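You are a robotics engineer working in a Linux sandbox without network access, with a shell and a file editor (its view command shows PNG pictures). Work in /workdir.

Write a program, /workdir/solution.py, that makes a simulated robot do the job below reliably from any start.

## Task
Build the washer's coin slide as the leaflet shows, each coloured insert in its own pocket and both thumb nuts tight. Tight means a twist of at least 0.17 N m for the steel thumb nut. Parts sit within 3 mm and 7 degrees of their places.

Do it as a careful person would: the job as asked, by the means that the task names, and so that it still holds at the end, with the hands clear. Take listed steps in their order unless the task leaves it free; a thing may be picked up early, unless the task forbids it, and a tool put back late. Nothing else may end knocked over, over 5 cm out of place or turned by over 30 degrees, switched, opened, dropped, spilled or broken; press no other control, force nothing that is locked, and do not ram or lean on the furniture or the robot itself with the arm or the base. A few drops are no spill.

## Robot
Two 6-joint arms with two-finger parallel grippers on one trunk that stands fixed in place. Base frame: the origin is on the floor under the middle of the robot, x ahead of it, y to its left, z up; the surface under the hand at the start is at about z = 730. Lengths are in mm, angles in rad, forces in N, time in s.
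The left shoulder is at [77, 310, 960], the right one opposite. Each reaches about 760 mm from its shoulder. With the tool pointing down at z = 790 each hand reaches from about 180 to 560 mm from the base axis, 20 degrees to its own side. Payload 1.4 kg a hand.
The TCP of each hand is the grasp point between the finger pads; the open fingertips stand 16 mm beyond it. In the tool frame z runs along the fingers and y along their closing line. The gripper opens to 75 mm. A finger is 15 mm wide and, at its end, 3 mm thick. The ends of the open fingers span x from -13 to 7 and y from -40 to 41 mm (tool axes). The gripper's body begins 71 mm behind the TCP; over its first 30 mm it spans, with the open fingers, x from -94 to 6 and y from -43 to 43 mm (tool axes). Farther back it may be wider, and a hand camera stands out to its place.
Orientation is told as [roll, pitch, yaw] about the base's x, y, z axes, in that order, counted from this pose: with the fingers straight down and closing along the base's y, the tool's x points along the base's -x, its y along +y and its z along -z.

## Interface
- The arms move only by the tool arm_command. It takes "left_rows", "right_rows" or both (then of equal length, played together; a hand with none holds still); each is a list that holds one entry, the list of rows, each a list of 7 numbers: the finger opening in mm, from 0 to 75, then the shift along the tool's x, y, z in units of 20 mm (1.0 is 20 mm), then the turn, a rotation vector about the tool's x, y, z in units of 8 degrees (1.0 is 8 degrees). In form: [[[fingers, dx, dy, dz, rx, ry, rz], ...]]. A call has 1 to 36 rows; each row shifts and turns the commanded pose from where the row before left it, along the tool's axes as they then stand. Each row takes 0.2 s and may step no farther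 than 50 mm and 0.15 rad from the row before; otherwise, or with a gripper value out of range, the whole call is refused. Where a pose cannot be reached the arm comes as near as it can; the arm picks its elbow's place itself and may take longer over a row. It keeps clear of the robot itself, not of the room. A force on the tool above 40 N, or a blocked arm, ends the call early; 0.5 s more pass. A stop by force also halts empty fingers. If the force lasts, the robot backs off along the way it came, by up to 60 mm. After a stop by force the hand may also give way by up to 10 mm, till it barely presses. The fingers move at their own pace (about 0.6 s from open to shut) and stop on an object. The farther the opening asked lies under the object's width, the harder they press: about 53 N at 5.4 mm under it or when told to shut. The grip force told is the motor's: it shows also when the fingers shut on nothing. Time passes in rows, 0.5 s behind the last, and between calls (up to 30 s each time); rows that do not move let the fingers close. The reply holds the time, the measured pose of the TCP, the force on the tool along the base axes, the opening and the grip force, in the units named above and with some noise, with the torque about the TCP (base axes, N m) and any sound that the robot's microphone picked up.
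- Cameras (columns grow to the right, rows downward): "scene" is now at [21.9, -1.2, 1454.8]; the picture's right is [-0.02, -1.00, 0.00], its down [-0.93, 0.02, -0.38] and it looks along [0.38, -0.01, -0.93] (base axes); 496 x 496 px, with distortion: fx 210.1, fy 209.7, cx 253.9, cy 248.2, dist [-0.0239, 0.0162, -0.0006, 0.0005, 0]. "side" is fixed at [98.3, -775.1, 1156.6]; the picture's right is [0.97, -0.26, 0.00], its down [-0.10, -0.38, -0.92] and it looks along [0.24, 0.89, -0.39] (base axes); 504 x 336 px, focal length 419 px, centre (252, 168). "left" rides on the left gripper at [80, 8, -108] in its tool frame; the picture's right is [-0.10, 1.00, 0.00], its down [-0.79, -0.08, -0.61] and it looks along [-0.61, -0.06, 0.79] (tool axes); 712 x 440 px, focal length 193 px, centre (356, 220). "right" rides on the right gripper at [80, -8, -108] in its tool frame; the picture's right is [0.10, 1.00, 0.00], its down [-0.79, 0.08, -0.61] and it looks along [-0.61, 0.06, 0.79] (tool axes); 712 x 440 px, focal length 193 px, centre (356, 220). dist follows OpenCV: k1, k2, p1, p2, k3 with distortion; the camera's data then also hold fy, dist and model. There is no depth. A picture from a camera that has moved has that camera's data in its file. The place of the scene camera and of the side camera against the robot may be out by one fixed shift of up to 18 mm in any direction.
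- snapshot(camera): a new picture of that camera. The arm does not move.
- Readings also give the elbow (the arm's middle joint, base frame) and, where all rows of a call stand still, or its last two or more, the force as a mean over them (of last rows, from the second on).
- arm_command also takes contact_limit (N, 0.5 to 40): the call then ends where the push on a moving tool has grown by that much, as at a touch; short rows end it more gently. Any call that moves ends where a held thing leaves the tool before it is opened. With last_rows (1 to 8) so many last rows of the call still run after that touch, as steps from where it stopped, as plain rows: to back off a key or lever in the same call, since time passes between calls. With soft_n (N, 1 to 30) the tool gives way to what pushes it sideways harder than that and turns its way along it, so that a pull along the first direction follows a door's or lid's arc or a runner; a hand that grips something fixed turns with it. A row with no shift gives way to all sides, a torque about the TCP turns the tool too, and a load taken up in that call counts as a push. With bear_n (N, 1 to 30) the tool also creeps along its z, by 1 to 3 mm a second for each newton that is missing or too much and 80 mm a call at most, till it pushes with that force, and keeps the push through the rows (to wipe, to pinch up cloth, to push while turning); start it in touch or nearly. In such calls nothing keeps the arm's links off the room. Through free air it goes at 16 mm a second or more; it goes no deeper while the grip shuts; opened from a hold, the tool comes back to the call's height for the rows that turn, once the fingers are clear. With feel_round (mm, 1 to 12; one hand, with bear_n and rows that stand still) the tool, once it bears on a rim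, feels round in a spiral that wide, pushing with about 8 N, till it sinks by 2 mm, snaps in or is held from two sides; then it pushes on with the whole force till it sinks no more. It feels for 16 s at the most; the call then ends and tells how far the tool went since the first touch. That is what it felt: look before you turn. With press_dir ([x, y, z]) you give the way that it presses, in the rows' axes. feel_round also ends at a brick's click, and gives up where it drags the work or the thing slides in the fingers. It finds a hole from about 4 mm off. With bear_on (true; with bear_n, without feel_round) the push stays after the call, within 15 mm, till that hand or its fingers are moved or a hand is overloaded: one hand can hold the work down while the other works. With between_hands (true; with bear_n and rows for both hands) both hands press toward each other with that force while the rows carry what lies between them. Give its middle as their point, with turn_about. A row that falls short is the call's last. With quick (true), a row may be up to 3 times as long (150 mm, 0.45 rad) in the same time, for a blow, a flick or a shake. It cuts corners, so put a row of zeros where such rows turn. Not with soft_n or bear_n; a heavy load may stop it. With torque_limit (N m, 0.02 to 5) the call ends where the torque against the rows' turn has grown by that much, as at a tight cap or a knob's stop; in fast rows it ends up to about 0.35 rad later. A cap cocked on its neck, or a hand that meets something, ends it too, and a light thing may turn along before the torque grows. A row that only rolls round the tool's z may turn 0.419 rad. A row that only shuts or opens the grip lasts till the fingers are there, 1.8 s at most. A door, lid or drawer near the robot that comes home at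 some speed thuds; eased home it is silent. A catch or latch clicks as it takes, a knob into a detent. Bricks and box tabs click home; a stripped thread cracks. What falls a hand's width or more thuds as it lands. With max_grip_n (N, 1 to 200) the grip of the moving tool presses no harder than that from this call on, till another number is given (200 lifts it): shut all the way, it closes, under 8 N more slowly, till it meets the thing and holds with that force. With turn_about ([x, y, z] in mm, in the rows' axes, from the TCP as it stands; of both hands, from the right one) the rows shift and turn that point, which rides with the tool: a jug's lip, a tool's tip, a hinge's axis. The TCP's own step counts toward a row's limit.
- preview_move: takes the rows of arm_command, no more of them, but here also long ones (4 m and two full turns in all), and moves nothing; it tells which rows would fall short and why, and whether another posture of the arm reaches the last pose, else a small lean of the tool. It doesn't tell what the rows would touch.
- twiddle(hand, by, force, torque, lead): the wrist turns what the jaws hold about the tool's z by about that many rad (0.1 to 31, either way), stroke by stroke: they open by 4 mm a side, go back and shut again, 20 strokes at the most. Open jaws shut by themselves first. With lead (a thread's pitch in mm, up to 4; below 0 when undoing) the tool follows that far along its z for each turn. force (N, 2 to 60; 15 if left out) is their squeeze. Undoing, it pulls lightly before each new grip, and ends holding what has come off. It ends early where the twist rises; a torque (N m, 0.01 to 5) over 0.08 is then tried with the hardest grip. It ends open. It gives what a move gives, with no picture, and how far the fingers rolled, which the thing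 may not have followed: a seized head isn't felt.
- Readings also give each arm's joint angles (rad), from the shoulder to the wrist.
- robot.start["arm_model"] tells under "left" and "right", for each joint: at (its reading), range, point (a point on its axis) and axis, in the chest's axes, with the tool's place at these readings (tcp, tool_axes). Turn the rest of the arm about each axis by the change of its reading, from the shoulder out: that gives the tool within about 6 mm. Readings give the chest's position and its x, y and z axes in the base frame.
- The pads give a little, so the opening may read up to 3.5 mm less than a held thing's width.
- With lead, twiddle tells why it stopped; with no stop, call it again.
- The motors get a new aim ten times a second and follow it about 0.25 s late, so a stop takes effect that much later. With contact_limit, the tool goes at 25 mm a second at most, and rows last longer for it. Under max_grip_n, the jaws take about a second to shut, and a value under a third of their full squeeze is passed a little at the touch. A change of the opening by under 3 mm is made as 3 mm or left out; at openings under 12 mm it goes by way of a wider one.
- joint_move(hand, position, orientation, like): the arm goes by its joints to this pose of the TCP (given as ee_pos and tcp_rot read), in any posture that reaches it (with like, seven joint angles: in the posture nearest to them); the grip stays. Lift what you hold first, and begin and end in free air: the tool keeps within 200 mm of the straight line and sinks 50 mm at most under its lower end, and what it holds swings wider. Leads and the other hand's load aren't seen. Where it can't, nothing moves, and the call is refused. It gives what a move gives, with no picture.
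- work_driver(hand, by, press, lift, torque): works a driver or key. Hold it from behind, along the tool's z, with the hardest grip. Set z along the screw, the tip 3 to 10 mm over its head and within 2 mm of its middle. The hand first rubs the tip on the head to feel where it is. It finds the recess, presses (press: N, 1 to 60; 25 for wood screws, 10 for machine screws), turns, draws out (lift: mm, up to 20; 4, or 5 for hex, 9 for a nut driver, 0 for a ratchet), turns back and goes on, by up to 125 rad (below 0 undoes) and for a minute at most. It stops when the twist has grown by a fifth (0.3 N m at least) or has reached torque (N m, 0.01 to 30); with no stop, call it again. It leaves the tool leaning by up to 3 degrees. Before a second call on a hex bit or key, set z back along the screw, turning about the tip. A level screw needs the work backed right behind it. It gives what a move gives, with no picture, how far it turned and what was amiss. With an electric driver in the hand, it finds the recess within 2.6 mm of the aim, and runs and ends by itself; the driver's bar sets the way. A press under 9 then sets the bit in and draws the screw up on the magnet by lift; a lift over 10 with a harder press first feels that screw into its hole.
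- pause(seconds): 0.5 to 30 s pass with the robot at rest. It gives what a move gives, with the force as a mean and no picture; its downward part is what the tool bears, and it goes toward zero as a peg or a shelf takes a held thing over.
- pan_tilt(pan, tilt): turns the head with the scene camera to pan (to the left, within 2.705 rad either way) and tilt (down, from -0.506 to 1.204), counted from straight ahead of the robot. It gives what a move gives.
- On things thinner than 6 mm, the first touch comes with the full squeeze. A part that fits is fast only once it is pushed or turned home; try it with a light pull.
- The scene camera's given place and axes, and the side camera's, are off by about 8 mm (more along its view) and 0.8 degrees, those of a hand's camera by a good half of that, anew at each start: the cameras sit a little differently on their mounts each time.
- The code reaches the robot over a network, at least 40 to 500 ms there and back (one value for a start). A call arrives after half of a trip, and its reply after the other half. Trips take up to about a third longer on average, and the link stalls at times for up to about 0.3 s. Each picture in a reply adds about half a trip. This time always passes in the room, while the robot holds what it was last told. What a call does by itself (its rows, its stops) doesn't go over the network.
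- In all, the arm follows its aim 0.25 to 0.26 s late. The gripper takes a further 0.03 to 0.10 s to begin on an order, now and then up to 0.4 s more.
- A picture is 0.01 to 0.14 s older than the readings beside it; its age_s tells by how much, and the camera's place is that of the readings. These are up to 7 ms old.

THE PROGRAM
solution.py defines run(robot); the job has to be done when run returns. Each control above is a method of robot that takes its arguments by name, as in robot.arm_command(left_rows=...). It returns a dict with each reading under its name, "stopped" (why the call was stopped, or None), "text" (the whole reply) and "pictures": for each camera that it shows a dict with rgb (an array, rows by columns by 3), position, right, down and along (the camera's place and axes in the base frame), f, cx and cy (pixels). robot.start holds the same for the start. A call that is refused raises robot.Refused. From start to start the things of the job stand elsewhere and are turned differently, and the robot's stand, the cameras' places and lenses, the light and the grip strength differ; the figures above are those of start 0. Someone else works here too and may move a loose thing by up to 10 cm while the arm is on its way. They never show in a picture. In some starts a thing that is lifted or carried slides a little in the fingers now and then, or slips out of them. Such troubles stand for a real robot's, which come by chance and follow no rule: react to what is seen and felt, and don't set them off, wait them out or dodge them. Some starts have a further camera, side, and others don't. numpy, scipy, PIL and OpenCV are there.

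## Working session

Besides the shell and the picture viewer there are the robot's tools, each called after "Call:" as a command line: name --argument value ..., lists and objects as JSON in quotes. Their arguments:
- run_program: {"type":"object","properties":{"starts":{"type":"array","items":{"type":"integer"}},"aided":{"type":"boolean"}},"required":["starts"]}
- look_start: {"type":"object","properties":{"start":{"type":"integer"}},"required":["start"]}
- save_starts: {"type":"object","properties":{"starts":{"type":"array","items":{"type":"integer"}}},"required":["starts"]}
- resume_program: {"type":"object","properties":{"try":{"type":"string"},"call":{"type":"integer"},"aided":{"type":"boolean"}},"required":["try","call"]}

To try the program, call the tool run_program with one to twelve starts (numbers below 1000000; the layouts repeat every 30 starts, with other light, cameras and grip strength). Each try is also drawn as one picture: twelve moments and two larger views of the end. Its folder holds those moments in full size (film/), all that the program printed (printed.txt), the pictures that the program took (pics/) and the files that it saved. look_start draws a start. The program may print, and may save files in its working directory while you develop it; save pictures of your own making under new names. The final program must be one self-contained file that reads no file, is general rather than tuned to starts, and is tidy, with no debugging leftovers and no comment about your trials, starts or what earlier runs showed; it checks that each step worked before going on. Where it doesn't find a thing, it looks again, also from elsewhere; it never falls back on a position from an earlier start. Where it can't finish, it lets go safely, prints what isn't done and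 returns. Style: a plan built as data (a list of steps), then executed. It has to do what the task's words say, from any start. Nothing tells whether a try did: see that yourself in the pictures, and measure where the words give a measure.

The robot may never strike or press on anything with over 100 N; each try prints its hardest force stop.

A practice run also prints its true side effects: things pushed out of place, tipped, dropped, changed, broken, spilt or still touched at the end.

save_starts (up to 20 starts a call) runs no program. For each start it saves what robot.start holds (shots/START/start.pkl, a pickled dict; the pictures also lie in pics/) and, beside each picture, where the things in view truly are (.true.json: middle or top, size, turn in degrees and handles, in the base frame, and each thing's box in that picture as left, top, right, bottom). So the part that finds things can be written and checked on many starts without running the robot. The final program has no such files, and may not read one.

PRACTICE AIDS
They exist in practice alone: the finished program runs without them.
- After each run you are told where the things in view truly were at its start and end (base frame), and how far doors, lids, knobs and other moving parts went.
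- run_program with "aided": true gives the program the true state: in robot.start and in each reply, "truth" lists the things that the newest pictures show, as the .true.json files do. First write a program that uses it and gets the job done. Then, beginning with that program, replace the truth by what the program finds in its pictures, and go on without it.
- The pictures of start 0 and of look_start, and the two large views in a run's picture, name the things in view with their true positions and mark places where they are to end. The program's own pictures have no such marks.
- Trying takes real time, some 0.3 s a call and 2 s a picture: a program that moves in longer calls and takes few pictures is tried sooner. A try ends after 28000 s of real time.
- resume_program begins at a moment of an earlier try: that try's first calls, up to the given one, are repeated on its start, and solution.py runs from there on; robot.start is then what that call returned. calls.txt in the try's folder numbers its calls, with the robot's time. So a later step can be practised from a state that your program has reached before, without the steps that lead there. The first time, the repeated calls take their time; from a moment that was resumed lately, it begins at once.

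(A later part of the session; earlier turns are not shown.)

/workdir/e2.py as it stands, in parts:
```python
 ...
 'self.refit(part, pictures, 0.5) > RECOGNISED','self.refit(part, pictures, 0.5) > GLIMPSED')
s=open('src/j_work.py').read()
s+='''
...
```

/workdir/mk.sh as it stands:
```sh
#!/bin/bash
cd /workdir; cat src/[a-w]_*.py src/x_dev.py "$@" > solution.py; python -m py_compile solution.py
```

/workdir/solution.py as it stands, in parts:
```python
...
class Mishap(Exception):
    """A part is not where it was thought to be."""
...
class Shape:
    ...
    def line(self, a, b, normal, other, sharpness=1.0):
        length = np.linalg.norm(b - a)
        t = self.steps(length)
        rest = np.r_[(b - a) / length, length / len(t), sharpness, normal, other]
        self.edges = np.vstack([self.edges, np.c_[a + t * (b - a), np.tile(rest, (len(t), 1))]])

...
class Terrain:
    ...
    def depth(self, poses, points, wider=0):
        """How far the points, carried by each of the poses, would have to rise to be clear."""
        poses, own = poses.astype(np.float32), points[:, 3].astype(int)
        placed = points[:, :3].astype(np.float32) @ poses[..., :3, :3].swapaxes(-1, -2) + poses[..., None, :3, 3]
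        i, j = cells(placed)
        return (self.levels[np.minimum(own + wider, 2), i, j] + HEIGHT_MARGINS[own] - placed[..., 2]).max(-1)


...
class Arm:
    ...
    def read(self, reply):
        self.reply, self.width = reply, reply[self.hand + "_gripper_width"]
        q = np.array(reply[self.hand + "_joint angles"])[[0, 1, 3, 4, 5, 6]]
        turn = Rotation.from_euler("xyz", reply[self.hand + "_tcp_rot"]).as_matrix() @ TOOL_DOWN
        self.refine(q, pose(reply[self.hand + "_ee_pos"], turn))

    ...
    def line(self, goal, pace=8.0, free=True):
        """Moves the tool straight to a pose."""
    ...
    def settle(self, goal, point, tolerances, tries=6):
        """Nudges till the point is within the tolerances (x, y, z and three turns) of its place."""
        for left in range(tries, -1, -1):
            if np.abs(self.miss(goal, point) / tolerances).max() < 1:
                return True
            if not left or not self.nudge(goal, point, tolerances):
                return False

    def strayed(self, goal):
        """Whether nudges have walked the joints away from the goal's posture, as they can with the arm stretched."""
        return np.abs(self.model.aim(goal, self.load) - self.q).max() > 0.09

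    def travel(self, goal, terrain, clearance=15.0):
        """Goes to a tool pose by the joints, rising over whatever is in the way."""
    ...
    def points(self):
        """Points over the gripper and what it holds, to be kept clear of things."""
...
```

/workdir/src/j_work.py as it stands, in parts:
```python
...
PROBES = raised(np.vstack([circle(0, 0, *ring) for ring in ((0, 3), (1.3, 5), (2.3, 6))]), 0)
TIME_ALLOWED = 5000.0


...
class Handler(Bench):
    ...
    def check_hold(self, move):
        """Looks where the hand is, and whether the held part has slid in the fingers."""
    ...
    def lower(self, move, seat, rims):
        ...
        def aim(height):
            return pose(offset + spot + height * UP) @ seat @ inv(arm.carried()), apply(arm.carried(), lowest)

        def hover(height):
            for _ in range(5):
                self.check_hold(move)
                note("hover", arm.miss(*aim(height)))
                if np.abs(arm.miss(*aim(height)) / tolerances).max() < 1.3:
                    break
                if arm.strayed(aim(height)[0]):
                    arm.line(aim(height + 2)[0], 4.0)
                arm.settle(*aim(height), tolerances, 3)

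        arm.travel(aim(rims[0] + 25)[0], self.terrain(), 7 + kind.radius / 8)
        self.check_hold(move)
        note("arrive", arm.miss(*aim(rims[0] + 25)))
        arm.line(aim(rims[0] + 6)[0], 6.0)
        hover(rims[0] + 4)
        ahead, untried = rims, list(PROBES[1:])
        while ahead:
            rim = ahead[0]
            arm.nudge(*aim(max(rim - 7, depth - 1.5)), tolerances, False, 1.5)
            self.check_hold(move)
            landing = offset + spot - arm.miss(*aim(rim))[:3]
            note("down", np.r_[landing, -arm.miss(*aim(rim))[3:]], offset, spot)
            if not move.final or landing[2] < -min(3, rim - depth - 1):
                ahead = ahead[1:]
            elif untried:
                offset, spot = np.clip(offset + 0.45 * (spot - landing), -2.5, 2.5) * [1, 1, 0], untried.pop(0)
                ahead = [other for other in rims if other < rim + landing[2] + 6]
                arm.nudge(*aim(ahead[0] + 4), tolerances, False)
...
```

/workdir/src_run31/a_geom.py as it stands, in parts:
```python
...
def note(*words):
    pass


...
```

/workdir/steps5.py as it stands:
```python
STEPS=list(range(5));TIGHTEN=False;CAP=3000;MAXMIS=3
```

```bash
cd /workdir && cat > a1.py <<'E'
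import glob,re,numpy as np,collections
rows=collections.defaultdict(list)
for f in sorted(glob.glob('runs/0[23]*/notes.txt')):
    if int(f[5:8])<26: continue
    kind=None;st=0
    for l in open(f):
        w=l.split()
        if len(w)<2: continue
        if w[1]=='MOVE':
            kind=' '.join(w[2:4]);final='] True' in l;st=0
        if w[1]=='arrive' and kind and final and st==0:
            a=[float(x) for x in re.findall(r'-?\d+\.\d',l)];st=1
        if w[1]=='hover' and st==1:
            h=[float(x) for x in re.findall(r'-?\d+\.\d',l)];st=2
            rows[kind].append((f,a,h))
for k,v in rows.items():
    A=np.array([a for _,a,_ in v]);H=np.array([h for _,_,h in v])
    print(k,len(v),'arrive xy',np.percentile(np.hypot(A[:,0],A[:,1]),[50,90,100]).round(1),'z',np.percentile(A[:,2],[0,50,100]).round(1),'first hover xy',np.percentile(np.hypot(H[:,0],H[:,1]),[50,90,100]).round(1),'z',np.percentile(H[:,2],[0,50,100]).round(1))
for f,a,h in rows['coin carrier']+rows['chute cover']: print(f[5:-10],a,h)
E
python a1.py
```

```text
guide roller 90 arrive xy [2.3 5.3 7. ] z [-6.4  0.   9.9] first hover xy [1.5 2.7 4. ] z [-5.6 -1.6  4.8]
coin carrier 23 arrive xy [ 5.   8.4 13. ] z [-5.1  7.4 16.1] first hover xy [ 2.6  3.8 17.2] z [-17.2   2.9   8.5]
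ratchet bar 19 arrive xy [3.4 5.9 7.6] z [0.4 5.1 9. ] first hover xy [3.  4.7 5.6] z [0.2 3.3 5. ]
return spring 40 arrive xy [2.1 4.8 7. ] z [-9.3 -0.4  4.3] first hover xy [1.5 3.6 7.1] z [-9.4 -0.9  4.6]
black insert 39 arrive xy [3.1 4.9 7.5] z [-6.4  0.6  6.4] first hover xy [1.7 3.6 4.3] z [-5.7 -1.3  1.4]
yellow insert 36 arrive xy [2.8 5.3 9.3] z [-4.6  1.1  7.6] first hover xy [1.1 1.9 3.1] z [-4.9 -1.   3. ]
blue insert 18 arrive xy [3.2 5.3 6.9] z [-6.2 -0.   5.6] first hover xy [1.6 2.5 4.1] z [-4.2 -1.9  1.9]
green insert 18 arrive xy [ 2.7  4.3 10.7] z [-1.   1.8  7.9] first hover xy [1.6 2.7 3.8] z [-4.1 -0.7  2.8]
chute cover 22 arrive xy [3.5 6.9 8.9] z [0.7 5.  8.1] first hover xy [1.3 2.  3.3] z [-3.3  2.4  6.3]
thumb nut 36 arrive xy [2.2 4.5 4.8] z [-2.9  1.2  6.3] first hover xy [1.2 2.8 3.9] z [-3.6  0.   4.6]
price plate 24 arrive xy [2.8 5.2 6.9] z [-8.2  1.2  9.4] first hover xy [1.5 3.3 9.1] z [-4.7 -0.6  4.4]
026_start16 [0.3, 8.6, 10.3, 0.8, -0.8, -1.0] [2.2, -0.4, 2.9, 0.2, -0.2, -0.1]
026_start18 [-0.4, 3.6, 3.9, 0.1, 0.0, -0.5] [1.4, 0.4, 0.8, 0.0, -0.3, 0.1]
026_start28 [-2.6, -4.7, 9.2, -0.5, -0.4, 0.2] [-1.6, -2.4, 2.9, -0.0, -0.2, 0.0]
026_start28 [-0.2, 2.8, 4.8, 0.5, -0.3, 0.2] [0.2, 0.5, 2.4, -0.0, -0.3, 0.0]
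026_start9 [3.9, 5.3, 8.0, 0.5, -1.1, -0.5] [2.1, 0.2, 2.5, 0.1, -0.6, -0.1]
027_start37 [-0.3, 5.0, 7.4, 0.3, -0.5, -0.3] [3.6, -0.5, 4.8, -0.1, -0.9, 0.0]
027_start39 [1.5, 5.6, 7.0, 0.3, -0.9, -0.7] [3.5, 0.3, 2.0, 0.2, -0.7, -0.1]
027_start42 [-0.2, 2.6, 5.6, 0.1, -0.0, -0.9] [2.2, -0.5, 1.4, -0.2, -0.5, -0.1]
027_start56 [-2.7, 6.5, 13.4, 0.8, 1.3, -0.7] [3.4, 1.0, 2.0, 0.1, -0.9, -0.1]
028_start33 [0.3, 2.0, 7.1, 0.3, -0.1, -0.3] [1.4, 1.0, 4.4, 0.1, -0.4, 0.2]
028_start36 [1.4, 4.4, 9.0, 0.2, -0.8, -0.3] [0.8, 1.4, -2.3, -0.2, -0.1, -0.0]
028_start40 [1.4, 4.6, 16.1, 0.4, -3.0, -1.1] [-1.1, 2.8, 8.5, 0.3, -0.4, 0.3]
028_start43 [0.9, -0.8, 7.9, 0.3, -0.4, 0.6] [1.3, 1.5, 3.6, 0.2, -0.3, 0.0]
028_start60 [3.4, 7.0, 11.1, 0.1, -0.8, -0.7] [3.3, 0.6, 4.6, -0.1, -0.8, 0.2]
028_start67 [-2.9, 5.1, 5.8, 0.1, -0.2, -0.1] [1.3, 0.7, 4.4, 0.2, -0.7, 0.1]
030_start11 [-0.1, 2.4, 5.6, -0.7, -0.8, -0.4] [2.7, -0.2, 3.4, 0.2, -0.5, -0.2]
030_start15 [0.9, 4.7, 8.6, 0.8, -0.6, -1.1] [1.4, -0.1, -0.2, 0.3, -0.1, 0.0]
030_start17 [0.2, 3.8, 4.6, 0.3, -0.3, -0.4] [3.8, -0.6, 1.5, 0.3, -0.7, -0.2]
030_start19 [-0.2, 3.0, 4.9, 0.3, -0.4, -0.1] [2.2, 1.6, 4.5, -0.1, -0.6, 0.2]
030_start4 [2.1, 4.5, 11.6, 0.5, -0.6, -0.3] [0.8, 2.5, 3.7, 0.2, -0.4, 0.1]
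030_start8 [-1.1, 5.5, 9.8, 0.3, -0.6, -0.4] [0.5, 1.0, 4.9, -0.1, -0.1, 0.2]
033_start87 [-11.9, -3.3, -5.1, -1.5, 2.0, 1.6] [-14.6, -9.1, -17.2, -2.7, 3.3, 0.4]
033_start89 [-12.9, -1.5, 1.6, -0.9, 2.7, 1.7] [3.8, 0.1, 5.2, -0.1, -1.1, -0.1]
026_start16 [6.9, -0.4, 5.7, -0.1, -1.6, -0.5] [1.3, 0.7, 2.9, 0.0, -0.4, 0.3]
026_start18 [-0.9, 1.2, 4.7, -0.2, -0.3, -0.4] [0.9, -0.9, 3.4, -0.3, -0.2, -0.0]
026_start28 [2.4, -1.2, 3.1, 0.0, -0.9, 0.7] [1.7, 0.5, 0.4, -0.0, -0.7, 0.3]
027_start39 [-0.3, -1.4, 3.4, -0.4, -0.1, 0.8] [1.3, -1.6, 1.8, -0.2, -0.3, -0.1]
027_start42 [2.8, 0.3, 3.7, -0.2, -0.7, -0.6] [0.8, -0.5, 0.5, -0.2, -0.3, 0.1]
027_start56 [2.7, -0.3, 2.6, -0.1, -1.0, -0.6] [0.6, -0.3, 1.4, -0.2, -0.3, 0.1]
028_start33 [3.1, -0.9, 6.7, -0.5, -1.1, -0.5] [0.1, 0.9, 4.1, 0.0, -0.3, 0.1]
028_start36 [3.4, 6.6, 8.1, 0.7, -0.8, 1.3] [1.0, 0.7, 2.9, -0.0, -0.5, -0.4]
028_start40 [7.7, 4.4, 8.1, -0.4, -1.6, 0.1] [-0.5, 1.8, -2.4, 0.0, 0.0, 0.2]
028_start43 [3.7, 1.3, 5.9, 0.8, 0.3, 1.1] [0.8, -1.1, 3.2, -0.3, -0.5, -0.2]
028_start60 [4.1, -0.6, 5.7, -0.4, -1.4, 0.2] [0.0, 0.5, -3.3, 0.1, 0.1, 0.0]
028_start67 [4.0, -1.6, 4.7, -0.6, -1.1, 0.9] [1.6, -0.5, -1.4, -0.1, -0.2, 0.2]
029_start11 [2.9, -0.5, 3.3, -0.5, -0.5, 1.4] [1.2, -0.7, 6.3, -0.3, -0.5, -0.5]
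029_start33 [3.3, -1.6, 6.7, -0.4, -0.8, -0.5] [0.5, 0.1, 5.8, -0.1, -0.4, 0.1]
029_start4 [3.7, 1.7, 4.5, 0.2, -0.4, 1.1] [0.3, -1.2, 3.0, -0.2, -0.2, -0.1]
029_start8 [6.5, -0.9, 6.7, -0.2, -1.6, -0.7] [0.3, 0.3, 4.2, 0.1, -0.3, -0.0]
030_start11 [2.9, -1.0, 5.0, -0.3, -0.7, 1.1] [1.2, -1.2, 2.6, -0.5, -0.3, -0.0]
030_start15 [3.4, -0.1, 3.5, 0.1, -0.7, -0.8] [1.3, -0.2, 1.0, 0.1, -0.2, -0.2]
030_start17 [-1.0, 1.7, 0.7, 0.2, -0.1, 1.0] [0.2, 0.3, 1.7, 0.3, -0.4, 0.1]
030_start19 [5.0, -2.5, 8.1, -0.5, -2.4, -1.3] [3.0, -1.4, 2.3, -0.2, -0.6, 0.2]
030_start4 [2.6, -0.2, 4.9, 0.0, -0.5, 1.0] [-1.7, -1.1, -2.6, -0.2, 0.2, -0.2]
030_start8 [4.2, 0.0, 6.4, -0.0, -1.4, -0.7] [-0.5, 0.3, 5.5, -0.0, -0.4, 0.3]
```

```bash
cd /workdir && sed -n 426,476p solution.py; cat replay.py | head -40; ls runs/031_start80; head -c 900 runs/031_start80/calls.txt; cat runs/031_start80/printed.txt; ls runs/031_start80/pics | wc -l; cat seq.py
```

```text
# ---------------------------------------------------------------- heights, for keeping clear of things

GROUND_CORNER, GROUND_CELLS = np.array([-720.0, -800.0]), (1200, 1600)
SIDE_MARGINS, HEIGHT_MARGINS = (1, 4, 10), np.array([0.8, 3.0, 6.0])


def cells(points):
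    i = np.clip((points[..., 0] - GROUND_CORNER[0]).astype(np.int32), 0, GROUND_CELLS[0] - 1)
    return i, np.clip((points[..., 1] - GROUND_CORNER[1]).astype(np.int32), 0, GROUND_CELLS[1] - 1)


def stamp(heights, shape, T):
    """Raises a map of heights (1 mm cells) to the top of the shape."""
    for planes, corners, _, _ in shape.solids:
        corners, planes = apply(T, corners), planes @ inv(T)
        (i0, j0), (i1, j1) = cells(corners.min(0) - 1), cells(corners.max(0) + 2)
        x = (np.arange(i0, i1) + GROUND_CORNER[0] + 0.5)[:, None].astype(np.float32)
        y = (np.arange(j0, j1) + GROUND_CORNER[1] + 0.5)[None, :].astype(np.float32)
        top, bottom = np.full((i1 - i0, j1 - j0), corners[:, 2].max(), np.float32), corners[:, 2].min()
        for a, b, c, d in planes:
            level = -(a * x + b * y + d - 0.3 * math.hypot(a, b)) / (c if abs(c) > 1e-4 else 1e-4)
            top, bottom = (top, np.maximum(bottom, level)) if c <= -1e-4 else (np.minimum(top, level), bottom)
        patch = heights[i0:i1, j0:j1]
        np.maximum(patch, np.where(top >= bottom, top, TABLE_Z), out=patch, casting="unsafe")
    return heights


def height_map(bodies, start=None):
    heights = np.full(GROUND_CELLS, TABLE_Z, np.float32) if start is None else start.copy()
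    for shape, T in bodies:
        stamp(heights, shape, T)
    return heights


class Terrain:
    """A map of heights: as it is, a little shrunk, and widened by a few margins."""

    def __init__(self, heights):
        self.heights, self.supports = heights, cv2.erode(heights, np.ones((3, 3), np.uint8))
        self.levels = np.stack([cv2.dilate(heights, cv2.getStructuringElement(cv2.MORPH_ELLIPSE, (2 * m + 1,) * 2))
                                for m in SIDE_MARGINS])

    def depth(self, poses, points, wider=0):
        """How far the points, carried by each of the poses, would have to rise to be clear."""
        poses, own = poses.astype(np.float32), points[:, 3].astype(int)
        placed = points[:, :3].astype(np.float32) @ poses[..., :3, :3].swapaxes(-1, -2) + poses[..., None, :3, 3]
        i, j = cells(placed)
        return (self.levels[np.minimum(own + wider, 2), i, j] + HEIGHT_MARGINS[own] - placed[..., 2]).max(-1)


def body_shape():
from lib import *
def raw(run):
    out=[]
    for f in sorted(glob.glob(f'runs/{run}/pics/*.png'),key=lambda f:int(os.path.basename(f).split('_')[0])):
        n,c=os.path.basename(f)[:-4].split('_');out.append((int(n),c,f))
    return out
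def data(f):
    d=json.load(open(f[:-4]+'.json'));d['rgb']=cv2.imread(f)[...,::-1];return d
def handpic(b,c,f):
    p=Picture(data(f));a=b.arms[c=='right'];q=inverse(c,p.told@inv(CAMERA_MOUNT[c]))[0]
    p.hand,p.stance,p.opening,p.wood=c,a.model.stance(q,NO_LOAD),75,a.wood;return p
def bench(run):
    R=raw(run);b=Bench.__new__(Bench);b.plan=PLAN;b.parts,b.phantoms,b.pictures,b.obstacles,b.printed,b.arms=[],[],[],UNEXPLORED,[],[]
    for h in SIDE:
        a=Arm.__new__(Arm);a.hand=h;a.load=NO_LOAD;a.held=None;a.failures=[];a.usual_fit=.6;a.wood=np.zeros(3);b.arms.append(a)
    sc=[f for n,c,f in R if c=='scene'][-1];it=iter([x for x in R if x[0]>0 and x[1] in SIDE])
    class Rb:
        start={'pictures':{'scene':data(sc)}}
        def snapshot(s,camera): return s.start
    b.robot=Rb();b.park=lambda a:None;b.tour=lambda a,v:[handpic(b,*next(it)[1:]) for _ in v]
    g=Bench.explore.__globals__;old=g['choose_views'];g['choose_views']=lambda a,t,p,k,count,l:[0]*count
    b.discover=lambda *a:None
    b.explore();g['choose_views']=old;del b.discover,b.park,b.tour,b.robot;return b
if __name__=='__main__':
    b=bench(sys.argv[1]);print([round(p.fit,2) for p in b.pictures],b.obstacles[0][1][:3,3])
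    b.discover(SCATTER,b.pictures,[(PLATE,np.r_[HOLDER,21])]);print([k.name for k in b.missing()]);terr=b.terrain();ims=[]
    for k,c,yaw,tl in true_parts(int(sys.argv[1].split('start')[1])%30):
        ps=[p for p in b.parts if p.kind is k and np.linalg.norm(p.middle()-c)<8]
        if not ps or ps[0].fit<.3:
            t=b.terrain(*ps);P=best_pictures(b.pictures,c,t,6);p=Closeup(k,P,c,16,b.bodies(*ps),t,[]).search()
            pl=Clues(b.pictures,SCATTER,b.bodies(*ps),b.printed,t).places(k,t);d=np.linalg.norm((pl-c)[:,:2],axis=1)
            print(k.name,c,'found',[q.fit for q in ps],'aimed',p.fit,p.edge_fit,p.tint,[(int(k),round(d[k])) for k in np.flatnonzero(d<28)][:3])
            ims+=[zoomed(q,[p.body()],c,70,200) for q in (P*6)[:6]]
    grid(ims,6,'v/a.png')
def cached(run):
    f=f'runs/{run}/bench.pkl'
    if not os.path.exists(f):
        b=bench(run)
        for p in b.pictures: p.__dict__.pop('hues',None)
        b.plan=None;b.L=b.obstacles[0][1];b.obstacles=None;pickle.dump(b,open(f,'wb'))
calls.txt
film
film.png
pics
printed.txt
solution.py
1 1.6 s joint_move
2 5.8 s arm_command
3 6.6 s joint_move
4 10.0 s arm_command
5 10.1 s snapshot
6 15.1 s arm_command
7 15.1 s snapshot
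8 18.2 s arm_command
9 18.2 s snapshot
10 21.5 s arm_command
11 21.5 s snapshot
12 24.6 s arm_command
13 24.6 s snapshot
14 29.1 s arm_command
15 29.2 s snapshot
16 34.5 s arm_command
17 34.6 s snapshot
18 38.4 s arm_command
19 38.5 s snapshot
20 41.5 s arm_command
21 41.6 s snapshot
22 45.7 s arm_command
23 45.7 s snapshot
24 48.4 s arm_command
25 48.4 s snapshot
26 51.5 s arm_command
27 51.5 s snapshot
28 55.2 s arm_command
29 55.2 s snapshot
30 62.5 s arm_command
31 67.2 s arm_command
32 67.3 s snapshot
33 70.9 s arm_command
34 71.0 s snapshot
35 74.2 s arm_command
36 74.3 s snapshot
37 77.5 s arm_command
38 77.6 s snapshot
39 80.7 s arm_command
40 80.7 s snapshot
41 86.6 s arm_command
42 86.7 s snapshot
43 90.3 s arm_command
44 90.4 s snapshot
45 93. 173 s: the guide roller is in place
 203 s: the guide roller is in place
 236 s: the guide roller is in place
 274 s: the guide roller is in place
 316 s: the coin carrier is in place
 378 s: the ratchet bar is in place
 423 s: the return spring is in place
 468 s: the return spring is in place
 504 s: the black insert is in place
 562 s: the yellow insert is in place
 606 s: the blue insert is in place
 689 s: the green insert is in place
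 723 s: the yellow insert is in place
1033 s: the black insert did not go in; trying again
1098 s: the black insert is in place
1154 s: the chute cover is in place
1647 s: the nut holds against 0.36 N m
1653 s: the thumb nut is in place
2036 s: the nut holds against 0.37 N m
2043 s: the thumb nut is in place
2213 s: the price plate did not go in; trying again
2359 s: the price plate is in place
The coin slide is built and both nuts are tight.
914
import sys,glob,cv2,numpy as np
r,a,b=sys.argv[1],float(sys.argv[2]),float(sys.argv[3]);N=int(sys.argv[4]) if len(sys.argv)>4 else 30
num=lambda x:int(x.split('/')[-1].split('_')[0])
f=[x for x in sorted(glob.glob(f'/workdir/runs/{r}/pics/*.png'),key=num) if num(x)>0]
t=[float(l.split()[1]) for l in open(f'/workdir/runs/{r}/calls.txt') if 'snapshot' in l];print(len(f),len(t))
s=[(x,y) for x,y in zip(f,t) if a<=y<=b];print(len(s));s=[s[int(k)] for k in np.unique(np.linspace(0,len(s)-1,N).round())]
ims=[]
for x,y in s:
    im=cv2.imread(x)[0:330,106:606];im=cv2.resize(np.clip(im*(200/np.percentile(im,90)),0,255).astype('u1'),(300,198),interpolation=cv2.INTER_AREA);cv2.putText(im,'%.0f %s'%(y,x.split('_')[-1][0]),(3,16),0,.55,(0,0,255),2);ims.append(im)
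ims+=[0*ims[0]]*(-len(ims)%6);cv2.imwrite('/workdir/v/a.png',np.vstack([np.hstack(ims[k:k+6]) for k in range(0,len(ims),6)]))
```

```bash
cd /workdir && cat > a2.py <<'E'
import glob,re,numpy as np,collections
# hover statistics: how far off the part is at each hover look, and number of descents per final move
big=[];downs=collections.defaultdict(list)
for f in sorted(glob.glob('runs/0[23]*/notes.txt')):
    if not 26<=int(f[5:8])<33: continue
    kind=None;n=0;final=False
    for l in open(f):
        w=l.split()
        if len(w)<2: continue
        if w[1] in('MOVE','REST'):
            if kind and final and n: downs[kind].append(n)
            kind=' '.join(w[2:4]) if w[1]=='MOVE' else kind;final='] True' in l;n=0
        if w[1]=='down': n+=1
        if w[1]=='hover':
            h=[float(x) for x in re.findall(r'-?\d+\.\d',l)]
            if np.hypot(*h[:2])>5.5 or h[2]<-6: big.append((f[5:-10],w[0],kind,final,h))
    if kind and final and n: downs[kind].append(n)
for k,v in downs.items(): print(k,sorted(collections.Counter(v).items()))
for b in big: print(b)
E
python a2.py | head -70
```

```text
guide roller [(1, 63), (2, 9), (3, 5), (4, 1), (9, 1), (12, 2), (14, 1)]
coin carrier [(1, 4), (2, 6), (3, 5), (4, 3), (5, 1), (8, 1), (10, 1)]
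ratchet bar [(1, 13), (2, 3), (3, 2), (7, 1)]
return spring [(1, 14), (2, 15), (3, 4), (4, 1), (6, 1), (7, 1), (8, 2), (13, 1)]
black insert [(1, 23), (2, 9), (3, 2), (4, 3)]
yellow insert [(1, 27), (2, 4), (3, 3), (5, 1), (8, 1)]
blue insert [(1, 13), (2, 3), (3, 2)]
green insert [(1, 15), (2, 3)]
chute cover [(1, 20), (2, 1), (3, 1)]
thumb nut [(1, 28), (2, 4), (3, 3), (4, 1)]
price plate [(1, 10), (2, 8), (3, 1), (4, 2), (6, 1), (9, 1), (15, 1)]
('026_start28', '340', 'return spring', True, [-7.1, -0.5, -9.1, 0.1, 1.1, -0.4])
('026_start28', '344', 'return spring', True, [-6.8, 0.0, -8.7, 0.1, 0.3, 0.5])
('027_start39', '319', 'return spring', True, [-2.4, -2.5, -9.4, -0.5, 0.6, 0.1])
('027_start39', '323', 'return spring', True, [-2.4, -2.7, -9.4, -0.3, 0.3, 0.3])
('027_start39', '327', 'return spring', True, [-2.6, -3.0, -9.4, 0.0, -0.1, 0.5])
('027_start39', '336', 'return spring', False, [7.1, 3.4, 2.8, 1.0, -2.3, 0.3])
('027_start39', '861', 'price plate', True, [-9.0, 1.3, 4.2, 0.1, -0.5, -0.3])
('027_start39', '885', 'price plate', True, [-3.1, -1.8, -6.3, -0.2, -0.2, -0.9])
('027_start39', '900', 'price plate', True, [-5.0, -3.9, -9.6, -0.3, -0.0, 0.5])
('028_start36', '117', 'guide roller', True, [-0.6, 0.0, -9.0, 0.1, 0.1, -0.4])
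('029_start33', '171', 'price plate', True, [-0.5, -0.3, -7.5, 0.1, 0.1, 0.1])
('029_start33', '261', 'price plate', True, [-0.7, -0.6, -6.2, -0.1, 1.6, -0.2])
('030_start19', '431', 'blue insert', True, [-2.2, -0.9, -6.5, -0.3, 0.8, 0.1])
('030_start4', '277', 'guide roller', True, [-3.8, 2.6, -11.3, -0.6, -0.3, -2.0])
('030_start4', '289', 'guide roller', True, [-5.6, 4.0, -8.9, -1.3, -1.1, -2.1])
('030_start4', '300', 'guide roller', True, [-7.1, 5.1, -24.2, -0.6, -0.4, -2.7])
('030_start4', '308', 'guide roller', True, [-6.0, 4.7, -17.4, -2.2, -0.3, -2.5])
('030_start4', '392', 'guide roller', True, [-0.5, -0.5, -6.2, -2.8, -0.7, -1.9])
('030_start8', '291', 'ratchet bar', True, [-1.0, -5.5, 5.0, -1.5, -0.8, -0.4])
```

```bash
cd /workdir && python - <<'E'
f='src/j_work.py';s=open(f).read()
old=s[s.index("        def hover(height):"):s.index("        ahead, untried = rims, list(PROBES[1:])")]
new='''        def hover(height):
            for _ in range(5):
                self.check_hold(move)
                miss = arm.miss(*aim(height))
                note("hover", miss)
                if np.abs(miss / tolerances).max() < 1.3:
                    return
                caught = -miss[2] > CAUGHT_HEIGHT
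                if caught:
                    arm.line(aim(height - miss[2] + 10)[0], 6.0, False)
                    note("CAUGHT", arm.miss(*aim(height - miss[2] + 10)))
                    centre(height - miss[2] + 10)
                if caught or arm.strayed(aim(height)[0]):
                    arm.line(aim(height + 2)[0], 4.0)
                arm.settle(*aim(height), tolerances, 3)
            if caught and -arm.miss(*aim(height))[2] > CAUGHT_HEIGHT:
                raise Mishap("the %s is caught above its seat" % kind.name)

        terrain, clearance = self.terrain(), 7 + kind.radius / 8
        above_all = max(terrain.depth(aim(0)[0][None], arm.points(), 2)[0] + clearance, rims[0] + 25)
        arm.travel(aim(above_all)[0], terrain, clearance)
        self.check_hold(move)
        note("arrive", arm.miss(*aim(above_all)), "above", round(above_all - rims[0]))
        centre(above_all)
        arm.line(aim(rims[0] + 6)[0], 6.0)
        hover(rims[0] + 4)
'''
centre='''        def centre(height):
            for _ in range(2):
                if np.linalg.norm(arm.miss(*aim(height))[:2]) > 6:
                    arm.line(aim(height)[0], 6.0)
                    note("centred", arm.miss(*aim(height)))

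'''
s=s.replace(old,centre+new).replace("TIME_ALLOWED = 5000.0\n","CAUGHT_HEIGHT = 8.0\nTIME_ALLOWED = 5000.0\n")
open(f,'w').write(s)
E
./mk.sh exp_a.py steps5.py
# practice build only: keep the old, low arrival so that the lift-off is what gets exercised
sed -i 's/^        above_all = max(terrain.depth.*/        above_all = rims[0] + 25/; s/^        centre(above_all)$/        pass/' solution.py && grep -n "above_all" solution.py && python -m py_compile solution.py
```

```text
2257:        above_all = rims[0] + 25
2258:        arm.travel(aim(above_all)[0], terrain, clearance)
2260:        note("arrive", arm.miss(*aim(above_all)), "above", round(above_all - rims[0]))
```

Call:
run_program --starts '[87]' --aided true

```text
start 87: the program ran to its end; ended at 408 s after 215 calls; force stops 0; side effects: none; picture: runs/034_start87/film.png
truly, at the start (base frame, mm): coin carrier middle [226.0, -57.0, 762.0], turned 73.0 degrees; guide roller middle [335.0, -88.0, 749.0], turned -74.0 degrees; guide roller middle [547.0, 227.0, 749.0], turned 174.0 degrees; guide roller middle [504.0, 208.0, 749.0], turned 48.0 degrees; guide roller middle [530.0, 63.0, 749.0], turned -147.0 degrees; return spring middle [372.0, 116.0, 748.0], turned -73.0 degrees; return spring middle [550.0, 162.0, 748.0], turned -132.0 degrees; ratchet bar middle [433.0, -411.0, 749.0], turned 114.0 degrees; yellow coin insert middle [310.0, -374.0, 753.0], turned 82.0 degrees; black blank insert middle [223.0, -264.0, 753.0], turned -6.0 degrees; blue coin insert middle [498.0, -390.0, 753.0], turned -160.0 degrees; green coin insert middle [494.0, -259.0, 753.0], turned 130.0 degrees; black blank insert middle [323.0, 28.0, 753.0], turned -115.0 degrees; yellow coin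 insert middle [524.0, -184.0, 753.0], turned -50.0 degrees; chute cover middle [320.0, 246.0, 756.0], turned -48.0 degrees; price plate middle [281.0, -328.0, 761.0], turned -95.0 degrees
truly, at the end (base frame, mm): coin carrier middle [421.0, -105.0, 777.0], turned -95.0 degrees; guide roller middle [467.0, -22.0, 769.0], turned 101.0 degrees; guide roller middle [385.0, -75.0, 769.0], turned 141.0 degrees; guide roller middle [390.0, -15.0, 769.0], turned 52.0 degrees; guide roller middle [463.0, -82.0, 769.0], turned -120.0 degrees; return spring middle [372.0, 116.0, 748.0], turned -73.0 degrees; return spring middle [550.0, 162.0, 748.0], turned -132.0 degrees; ratchet bar middle [433.0, -411.0, 749.0], turned 114.0 degrees; yellow coin insert middle [310.0, -374.0, 753.0], turned 82.0 degrees; black blank insert middle [223.0, -264.0, 753.0], turned -6.0 degrees; blue coin insert middle [498.0, -390.0, 753.0], turned -160.0 degrees; green coin insert middle [494.0, -259.0, 753.0], turned 130.0 degrees; black blank insert middle [323.0, 28.0, 753.0], turned -115.0 degrees; yellow coin insert middle [524.0, -184.0, 753.0], turned -50.0 degrees; chute cover middle [320.0, 247.0, 756.0], turned -48.0 degrees; price plate middle [281.0, -328.0, 761.0], turned -95.0 degrees
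 192 s: the guide roller is in place
 223 s: the guide roller is in place
 263 s: the guide roller is in place
 299 s: the guide roller is in place
 386 s: the coin carrier is in place
Not done: ratchet bar, return spring, return spring, black insert, yellow insert, blue insert, green insert, yellow insert, black insert, chute cover, thumb nut, thumb nut, price plate
cpu 68 real 660 mishaps []
```

```bash
cd /workdir; awk '/MOVE coin carrier/{f=1} f' runs/034_start87/notes.txt | grep -v track | cut -c1-150 | head -60; grep -E "arrive|centred" runs/034_start87/notes.txt
```

```text
169 MOVE coin carrier right [-199 -25 21] True True 1.72 13.20 [-0.48 -0.03 -0.88] [-0.61 0.00 -0.79]
173 refit coin carrier 0.57 [-0.51 -0.08 -0.28] #76(0.66) T[-0 -0 1.0] tilt9
173 over [-0.3 -3.2 -0.1|-1.0 0.0 -1.4]
176 refit coin carrier 0.56 [0.09 -0.01 -0.06] #77(0.65) T[-0 -0 1.1] tilt9
176 at [0.3 -0.9 -1.9|-0.3 0.0 0.0]
178 refit coin carrier 0.54 [-0.17 -0.09 0.04] #78(0.67) T[-0 0 1.0] tilt9
178 at [-0.1 0.9 1.2|0.3 0.1 -0.1]
179 width 13.90 13.20 50.40
180 closed 0.57 [-0.13 -0.13 -0.16] [-0.00 -0.00 0.00] #79(0.68) T[-0 -1 0.9] tilt9
181 lifted [0.5 2.9 2.8|0.4 -0.2 0.2]
184 hold 0.54 #80(0.61) T[-0 0 0.7] tilt3
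184 arrive [-10.3 -3.9 -4.6|-1.5 2.0 1.4] above 25
186 hold 0.56 #81(0.60) T[-1 0 0.8] tilt4
186 hover [-13.2 -9.3 -17.3|-2.6 3.1 0.2]
187 CAUGHT [4.6 2.5 6.0|0.6 -0.8 -0.3]
192 hold 0.57 #82(0.61) T[-1 0 1.1] tilt0
192 hover [1.6 0.8 2.1|0.2 -0.3 -0.2]
196 hold 0.55 #83(0.55) T[-1 1 1.2] tilt0
196 hover [0.9 0.4 1.0|-0.1 -0.2 -0.0]
199 hold 0.58 #84(0.53) T[-1 1 1.0] tilt1
199 hover [-0.2 -0.2 -1.2|-0.3 0.1 0.2]
201 hold 0.54 #85(0.66) T[-1 1 1.2] tilt0
201 down [-1.2 -0.5 -7.0|-0.1 0.7 -0.2] [-0.26 -0.15 0.00] [0.00 0.00 0.00]
203 hold 0.53 #86(0.68) T[-0 1 1.3] tilt1
203 down [-0.9 -0.3 -7.1|-0.3 1.0 -0.2] [-0.26 -0.15 0.00] [0.00 0.00 0.00]
205 hold 0.50 #87(0.70) T[-1 1 0.8] tilt0
205 seated [0.8 0.2 0.5|0.1 -0.1 -0.0]
208 refit coin carrier 0.55 [-0.87 -0.24 -0.70] #88(0.66) T[-1 1 0.9] tilt0
208 placed [-0.9 -0.2 -0.7|-0.0 -0.1 -0.1]
208 TIME coin carrier 635 67 386
214 refit coin carrier 0.57 [0.09 0.09 -0.07] #90(0.61) #91(0.76) #92(0.69) T[-1 1 1.0] tilt0
214 refit guide roller 0.52 [-0.49 0.04 -0.27] #90(0.61) #91(0.76) #92(0.69) T[-2 1 0.3] tilt0
214 refit guide roller 0.50 [0.26 0.08 -0.17] #90(0.61) #91(0.76) #92(0.69) T[-2 1 0.2] tilt0
214 refit guide roller 0.44 [0.19 0.23 -0.29] #90(0.61) #91(0.76) #92(0.69) T[-1 1 0.2] tilt0
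214 refit guide roller 0.55 [-0.63 0.17 0.04] #90(0.61) #91(0.76) #92(0.69) T[-1 1 0.3] tilt0
65 arrive [-4.9 -3.6 -3.1|-0.6 0.2 -1.2] above 25
99 arrive [-1.9 -1.7 -1.4|-0.2 0.5 -1.6] above 25
123 arrive [1.2 0.5 -0.0|0.2 -0.3 -0.8] above 25
147 arrive [4.2 1.9 0.6|-0.2 -0.3 0.2] above 25
184 arrive [-10.3 -3.9 -4.6|-1.5 2.0 1.4] above 25
```

```bash
cd /workdir && echo "STEPS=list(range(18));TIGHTEN=False;CAP=3600;MAXMIS=8" > steps18.py && ./mk.sh exp_a.py steps18.py && grep -n "above_all" solution.py
```

```text
2257:        above_all = max(terrain.depth(aim(0)[0][None], arm.points(), 2)[0] + clearance, rims[0] + 25)
2258:        arm.travel(aim(above_all)[0], terrain, clearance)
2260:        note("arrive", arm.miss(*aim(above_all)), "above", round(above_all - rims[0]))
2261:        centre(above_all)
```

Call:
run_program --starts '[87,80]' --aided true

```text
start 87: the program ran to its end; ended at 958 s after 576 calls; force stops 0; side effects: none; picture: runs/035_start87/film.png
truly, at the start (base frame, mm): coin carrier middle [226.0, -57.0, 762.0], turned 73.0 degrees; guide roller middle [335.0, -88.0, 749.0], turned -74.0 degrees; guide roller middle [547.0, 227.0, 749.0], turned 174.0 degrees; guide roller middle [504.0, 208.0, 749.0], turned 48.0 degrees; guide roller middle [530.0, 63.0, 749.0], turned -147.0 degrees; return spring middle [372.0, 116.0, 748.0], turned -73.0 degrees; return spring middle [550.0, 162.0, 748.0], turned -132.0 degrees; ratchet bar middle [433.0, -411.0, 749.0], turned 114.0 degrees; yellow coin insert middle [310.0, -374.0, 753.0], turned 82.0 degrees; black blank insert middle [223.0, -264.0, 753.0], turned -6.0 degrees; blue coin insert middle [498.0, -390.0, 753.0], turned -160.0 degrees; green coin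 insert middle [494.0, -259.0, 753.0], turned 130.0 degrees; black blank insert middle [323.0, 28.0, 753.0], turned -115.0 degrees; yellow coin insert middle [524.0, -184.0, 753.0], turned -50.0 degrees; chute cover middle [320.0, 246.0, 756.0], turned -48.0 degrees; price plate middle [281.0, -328.0, 761.0], turned -95.0 degrees
truly, at the end (base frame, mm): coin carrier middle [421.0, -105.0, 777.0], turned -95.0 degrees; guide roller middle [468.0, -22.0, 769.0], turned 98.0 degrees; guide roller middle [390.0, -16.0, 769.0], turned 142.0 degrees; guide roller middle [385.0, -75.0, 769.0], turned 18.0 degrees; guide roller middle [463.0, -81.0, 769.0], turned -138.0 degrees; return spring middle [413.0, 21.0, 768.0], turned -95.0 degrees; return spring middle [451.0, 18.0, 768.0], turned 86.0 degrees; ratchet bar middle [424.0, -64.0, 773.0], turned -95.0 degrees; yellow coin insert middle [436.0, -159.0, 776.0], turned 85.0 degrees; black blank insert middle [399.0, -156.0, 776.0], turned 85.0 degrees; blue coin insert middle [421.0, -112.0, 776.0], turned -95.0 degrees; green coin insert middle [418.0, -157.0, 776.0], turned 85.0 degrees; black blank insert middle [440.0, -113.0, 776.0], turned -95.0 degrees; yellow coin insert middle [402.0, -110.0, 776.0], turned -95.0 degrees; chute cover middle [428.0, -22.0, 799.0], turned -95.0 degrees; price plate middle [429.0, -9.0, 817.0], turned -95.0 degrees
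 187 s: the guide roller is in place
 221 s: the guide roller is in place
 258 s: the guide roller is in place
 291 s: the guide roller is in place
 363 s: the coin carrier is in place
 415 s: the ratchet bar is in place
 458 s: the return spring is in place
 487 s: the return spring is in place
 537 s: the black insert is in place
 572 s: the yellow insert is in place
 612 s: the blue insert is in place
 640 s: the green insert is in place
 672 s: the yellow insert is in place
 704 s: the black insert is in place
 754 s: the chute cover is in place
 793 s: the thumb nut is in place
STOP 512 arm_command None [('right hand out of reach, approached as far as the arm can', "row 14 (row 14: the arm would meet the robot's body; short by 9.0 mm and 0.0 rad)")]
 885 s: the thumb nut is in place
 938 s: the price plate is in place
The coin slide is built and both nuts are tight.
cpu 97 real 1633 mishaps []

start 80: the program ran to its end; ended at 1191 s after 754 calls; force stops 0; side effects: none; picture: runs/035_start80/film.png
truly, at the start (base frame, mm): coin carrier middle [398.0, -28.0, 765.0], turned -80.0 degrees; guide roller middle [512.0, 284.0, 749.0], turned -166.0 degrees; guide roller middle [475.0, 235.0, 749.0], turned -90.0 degrees; guide roller middle [420.0, 172.0, 749.0], turned -14.0 degrees; guide roller middle [605.0, 198.0, 749.0], turned -132.0 degrees; return spring middle [332.0, 124.0, 748.0], turned 18.0 degrees; return spring middle [594.0, 275.0, 748.0], turned -40.0 degrees; ratchet bar middle [369.0, -252.0, 750.0], turned 97.0 degrees; yellow coin insert middle [470.0, -164.0, 753.0], turned 45.0 degrees; black blank insert middle [467.0, -92.0, 753.0], turned -67.0 degrees; blue coin insert middle [454.0, -225.0, 753.0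], turned 61.0 degrees; green coin insert middle [316.0, -280.0, 743.0], turned 98.0 degrees; black blank insert middle [521.0, -332.0, 753.0], turned 57.0 degrees; yellow coin insert middle [331.0, -345.0, 753.0], turned -147.0 degrees; chute cover middle [392.0, 304.0, 754.0], turned -90.0 degrees; price plate middle [435.0, -282.0, 761.0], turned -89.0 degrees
truly, at the end (base frame, mm): coin carrier middle [553.0, -46.0, 777.0], turned -89.0 degrees; guide roller middle [514.0, -21.0, 769.0], turned -77.0 degrees; guide roller middle [513.0, 39.0, 769.0], turned -72.0 degrees; guide roller middle [591.0, 40.0, 769.0], turned 42.0 degrees; guide roller middle [592.0, -20.0, 769.0], turned -74.0 degrees; return spring middle [571.0, 79.0, 768.0], turned -89.0 degrees; return spring middle [532.0, 79.0, 768.0], turned -89.0 degrees; ratchet bar middle [552.0, -5.0, 773.0], turned 91.0 degrees; yellow coin insert middle [534.0, -54.0, 776.0], turned 91.0 degrees; black blank insert middle [572.0, -53.0, 776.0], turned -89.0 degrees; blue coin insert middle [552.0, -54.0, 776.0], turned 91.0 degrees; green coin insert middle [554.0, -100.0, 776.0], turned 91.0 degrees; black blank insert middle [535.0, -99.0, 776.0], turned 91.0 degrees; yellow coin insert middle [572.0, -99.0, 776.0], turned -89.0 degrees; chute cover middle [551.0, 36.0, 799.0], turned -89.0 degrees; price plate middle [550.0, 50.0, 817.0], turned -89.0 degrees
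 172 s: the guide roller is in place
 208 s: the guide roller is in place
 238 s: the guide roller is in place
 273 s: the guide roller is in place
 333 s: the coin carrier is in place
 404 s: the ratchet bar is in place
 450 s: the return spring is in place
 521 s: the return spring is in place
 560 s: the black insert is in place
 597 s: the yellow insert is in place
 646 s: the blue insert is in place
 728 s: the green insert is in place
 759 s: the yellow insert is in place
 938 s: the black insert is in place
 994 s: the chute cover is in place
1033 s: the thumb nut is in place
1087 s: the thumb nut is in place
1158 s: the price plate is in place
The coin slide is built and both nuts are tight.
cpu 106 real 2184 mishaps []
```

```bash
cd /workdir; for r in 87 80; do echo == $r; grep -E "MOVE|arrive|centred|CAUGHT" runs/035_start$r/notes.txt | cut -c1-70 | paste -sd' ' | sed 's/ \([0-9]* MOVE\)/\n\1/g' | cut -c1-230; done
```

```text
== 87
54 MOVE guide roller right [-88 -47 9] True True 0.54 18.00 [0.13 0.00 67 arrive [-3.1 -1.1 -0.8|-0.3 -0.3 -1.2] above 25
87 MOVE guide roller right [94 120 9] True True 1.00 18.00 [-0.50 -0.0 100 arrive [-0.5 -0.2 2.6|0.2 0.0 -1.1] above 25
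112 MOVE guide roller left [99 285 9] True True 0.54 18.00 [0.13 -0.00 124 arrive [0.5 1.0 -0.2|0.2 -0.4 -0.1] above 25
136 MOVE guide roller left [57 262 9] True True 0.58 18.00 [-0.13 0.00 147 arrive [3.1 -0.3 1.6|-0.2 -0.5 -0.1] above 25
168 MOVE coin carrier right [-199 -25 21] True True 1.73 13.20 [-0.48  181 arrive [-6.4 -1.8 0.4|-0.9 0.5 1.4] above 45 182 centred [-0.3 -1.3 2.2|-0.2 -0.1 -0.3]
203 MOVE ratchet bar right [36 -361 10] True True 1.01 12.00 [0.34 0.1 214 arrive [-1.5 -3.6 1.8|-0.3 -0.2 -0.9] above 25
225 MOVE return spring left [106 220 8] True True 0.64 15.00 [-0.14 0. 237 arrive [0.4 -0.8 -0.7|0.2 -0.2 1.0] above 25
251 MOVE return spring left [-68 160 8] True True 0.56 15.00 [-0.13 -0 262 arrive [1.6 -1.2 0.6|-0.2 -0.6 0.6] above 25
273 MOVE black insert right [-109 68 14] True True 0.46 26.00 [-0.00 0 285 arrive [-2.2 1.5 0.5|0.0 0.3 -1.2] above 25
306 MOVE yellow insert right [-90 -334 13] True True 0.46 26.00 [-0.00 319 arrive [1.7 -3.0 -1.0|-0.2 -0.2 0.7] above 25
332 MOVE blue insert right [99 -334 13] True True 1.29 26.00 [-0.26 0. 345 arrive [0.7 -1.1 -1.2|-0.1 -0.2 -0.8] above 25
363 MOVE green insert right [84 -204 13] True True 0.59 26.00 [-0.26 - 374 arrive [-0.0 -1.9 -0.6|-0.4 0.1 1.5] above 25
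385 MOVE yellow insert right [108 -127 14] True True 0.67 26.00 [-0.38 396 arrive [-1.6 -0.5 -0.5|-0.3 0.3 1.7] above 25
409 MOVE black insert right [-185 -231 13] True True 1.52 8.00 [0.26 - 420 arrive [-0.2 0.5 1.3|0.3 -0.4 -1.2] above 25
439 MOVE chute cover left [-130 286 15] True True 0.34 51.80 [-0.03 -0 453 arrive [1.0 -0.9 5.2|-0.6 -0.6 0.2] above 25
464 MOVE thumb nut right [-91 -156 11] True True 0.52 24.60 [-0.00 -0. 476 arrive [1.4 1.7 1.4|0.2 -0.5 0.1] above 25
496 MOVE thumb nut right [-225 -367 1] True True 11.14 24.60 [0.25 0.2 515 arrive [-0.7 -3.2 1.3|-0.4 0.1 -0.3] above 25
544 MOVE price plate right [-122 -290 21] True True 0.17 5.00 [-0.13 0 555 arrive [4.7 1.2 0.7|0.5 -0.4 0.4] above 25
== 80
54 MOVE guide roller left [-130 164 9] True True 1.18 18.00 [-0.61 0.0 66 arrive [-1.0 1.1 0.8|0.5 -0.1 -1.2] above 25
78 MOVE guide roller left [56 188 9] True True 1.75 18.00 [-0.71 0.00  90 arrive [1.5 0.5 0.7|-0.2 0.3 -1.3] above 25
103 MOVE guide roller left [-74 227 9] True True 0.72 18.00 [-0.38 0.0 115 arrive [3.4 1.5 1.0|-0.0 -0.7 -0.9] above 25
124 MOVE guide roller left [-36 276 9] True True 1.53 18.00 [-0.61 0.0 137 arrive [0.5 1.7 1.4|-0.1 0.6 -0.8] above 25
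149 MOVE coin carrier right [-156 -35 24] True True 0.36 13.20 [-0.38  161 arrive [1.8 1.6 8.3|0.4 -0.9 0.1] above 45
199 MOVE ratchet bar right [-187 -259 11] True True 2.03 12.00 [0.38 - 210 arrive [3.1 2.7 7.2|1.0 -1.2 0.9] above 25
236 MOVE return spring left [-218 118 8] True True 1.92 15.00 [-0.13 - 250 arrive [1.3 -2.0 1.3|-0.7 -0.3 1.1] above 25
264 MOVE return spring left [46 266 7] True True 1.70 15.00 [-0.50 -0. 275 arrive [2.4 0.1 -0.5|-1.7 -0.3 0.7] above 25
311 MOVE black insert right [-87 -100 13] True True 0.91 26.00 [-0.50  323 arrive [3.7 2.0 1.0|0.4 -0.7 0.8] above 25
336 MOVE yellow insert right [-227 -351 14] True True 0.67 26.00 [-0.3 350 arrive [6.5 -0.5 5.9|0.4 -1.3 -1.0] above 25 351 centred [1.1 1.2 0.3|0.1 -0.2 0.4]
363 MOVE blue insert right [-102 -233 13] True True 1.39 26.00 [-0.38  376 arrive [1.4 -1.1 1.4|0.1 -0.5 -0.8] above 25
410 MOVE green insert right [-241 -286 4] True True 0.89 26.00 [-0.26  422 arrive [4.6 1.6 4.7|0.5 -1.0 0.7] above 25
451 MOVE yellow insert right [-85 -172 14] True True 0.67 26.00 [-0.38 462 arrive [0.3 0.8 0.2|0.3 -0.1 -0.8] above 25
471 MOVE black insert right [-37 -341 14] True True 0.59 26.00 [-0.26  484 arrive [4.3 -2.5 3.3|0.0 -0.6 -0.4] above 25
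610 MOVE chute cover left [-156 298 14] True True 0.67 51.80 [-0.50 -0 623 arrive [6.4 -0.7 6.6|-0.5 -1.4 -0.4] above 25 624 centred [1.5 -1.7 4.0|-0.4 -0.5 0.1]
637 MOVE thumb nut right [-225 -216 11] True True 1.06 24.60 [-0.61 -0 649 arrive [1.9 3.0 3.7|0.8 -0.3 -0.9] above 25
662 MOVE thumb nut right [-168 -349 11] True True 0.74 24.60 [-0.38 -0 679 arrive [3.6 0.1 2.0|0.2 -0.8 0.6] above 25
709 MOVE price plate right [-122 -290 21] True True 2.18 43.00 [-0.71  724 arrive [3.4 -2.0 0.9|-0.0 -0.4 0.2] above 25
```

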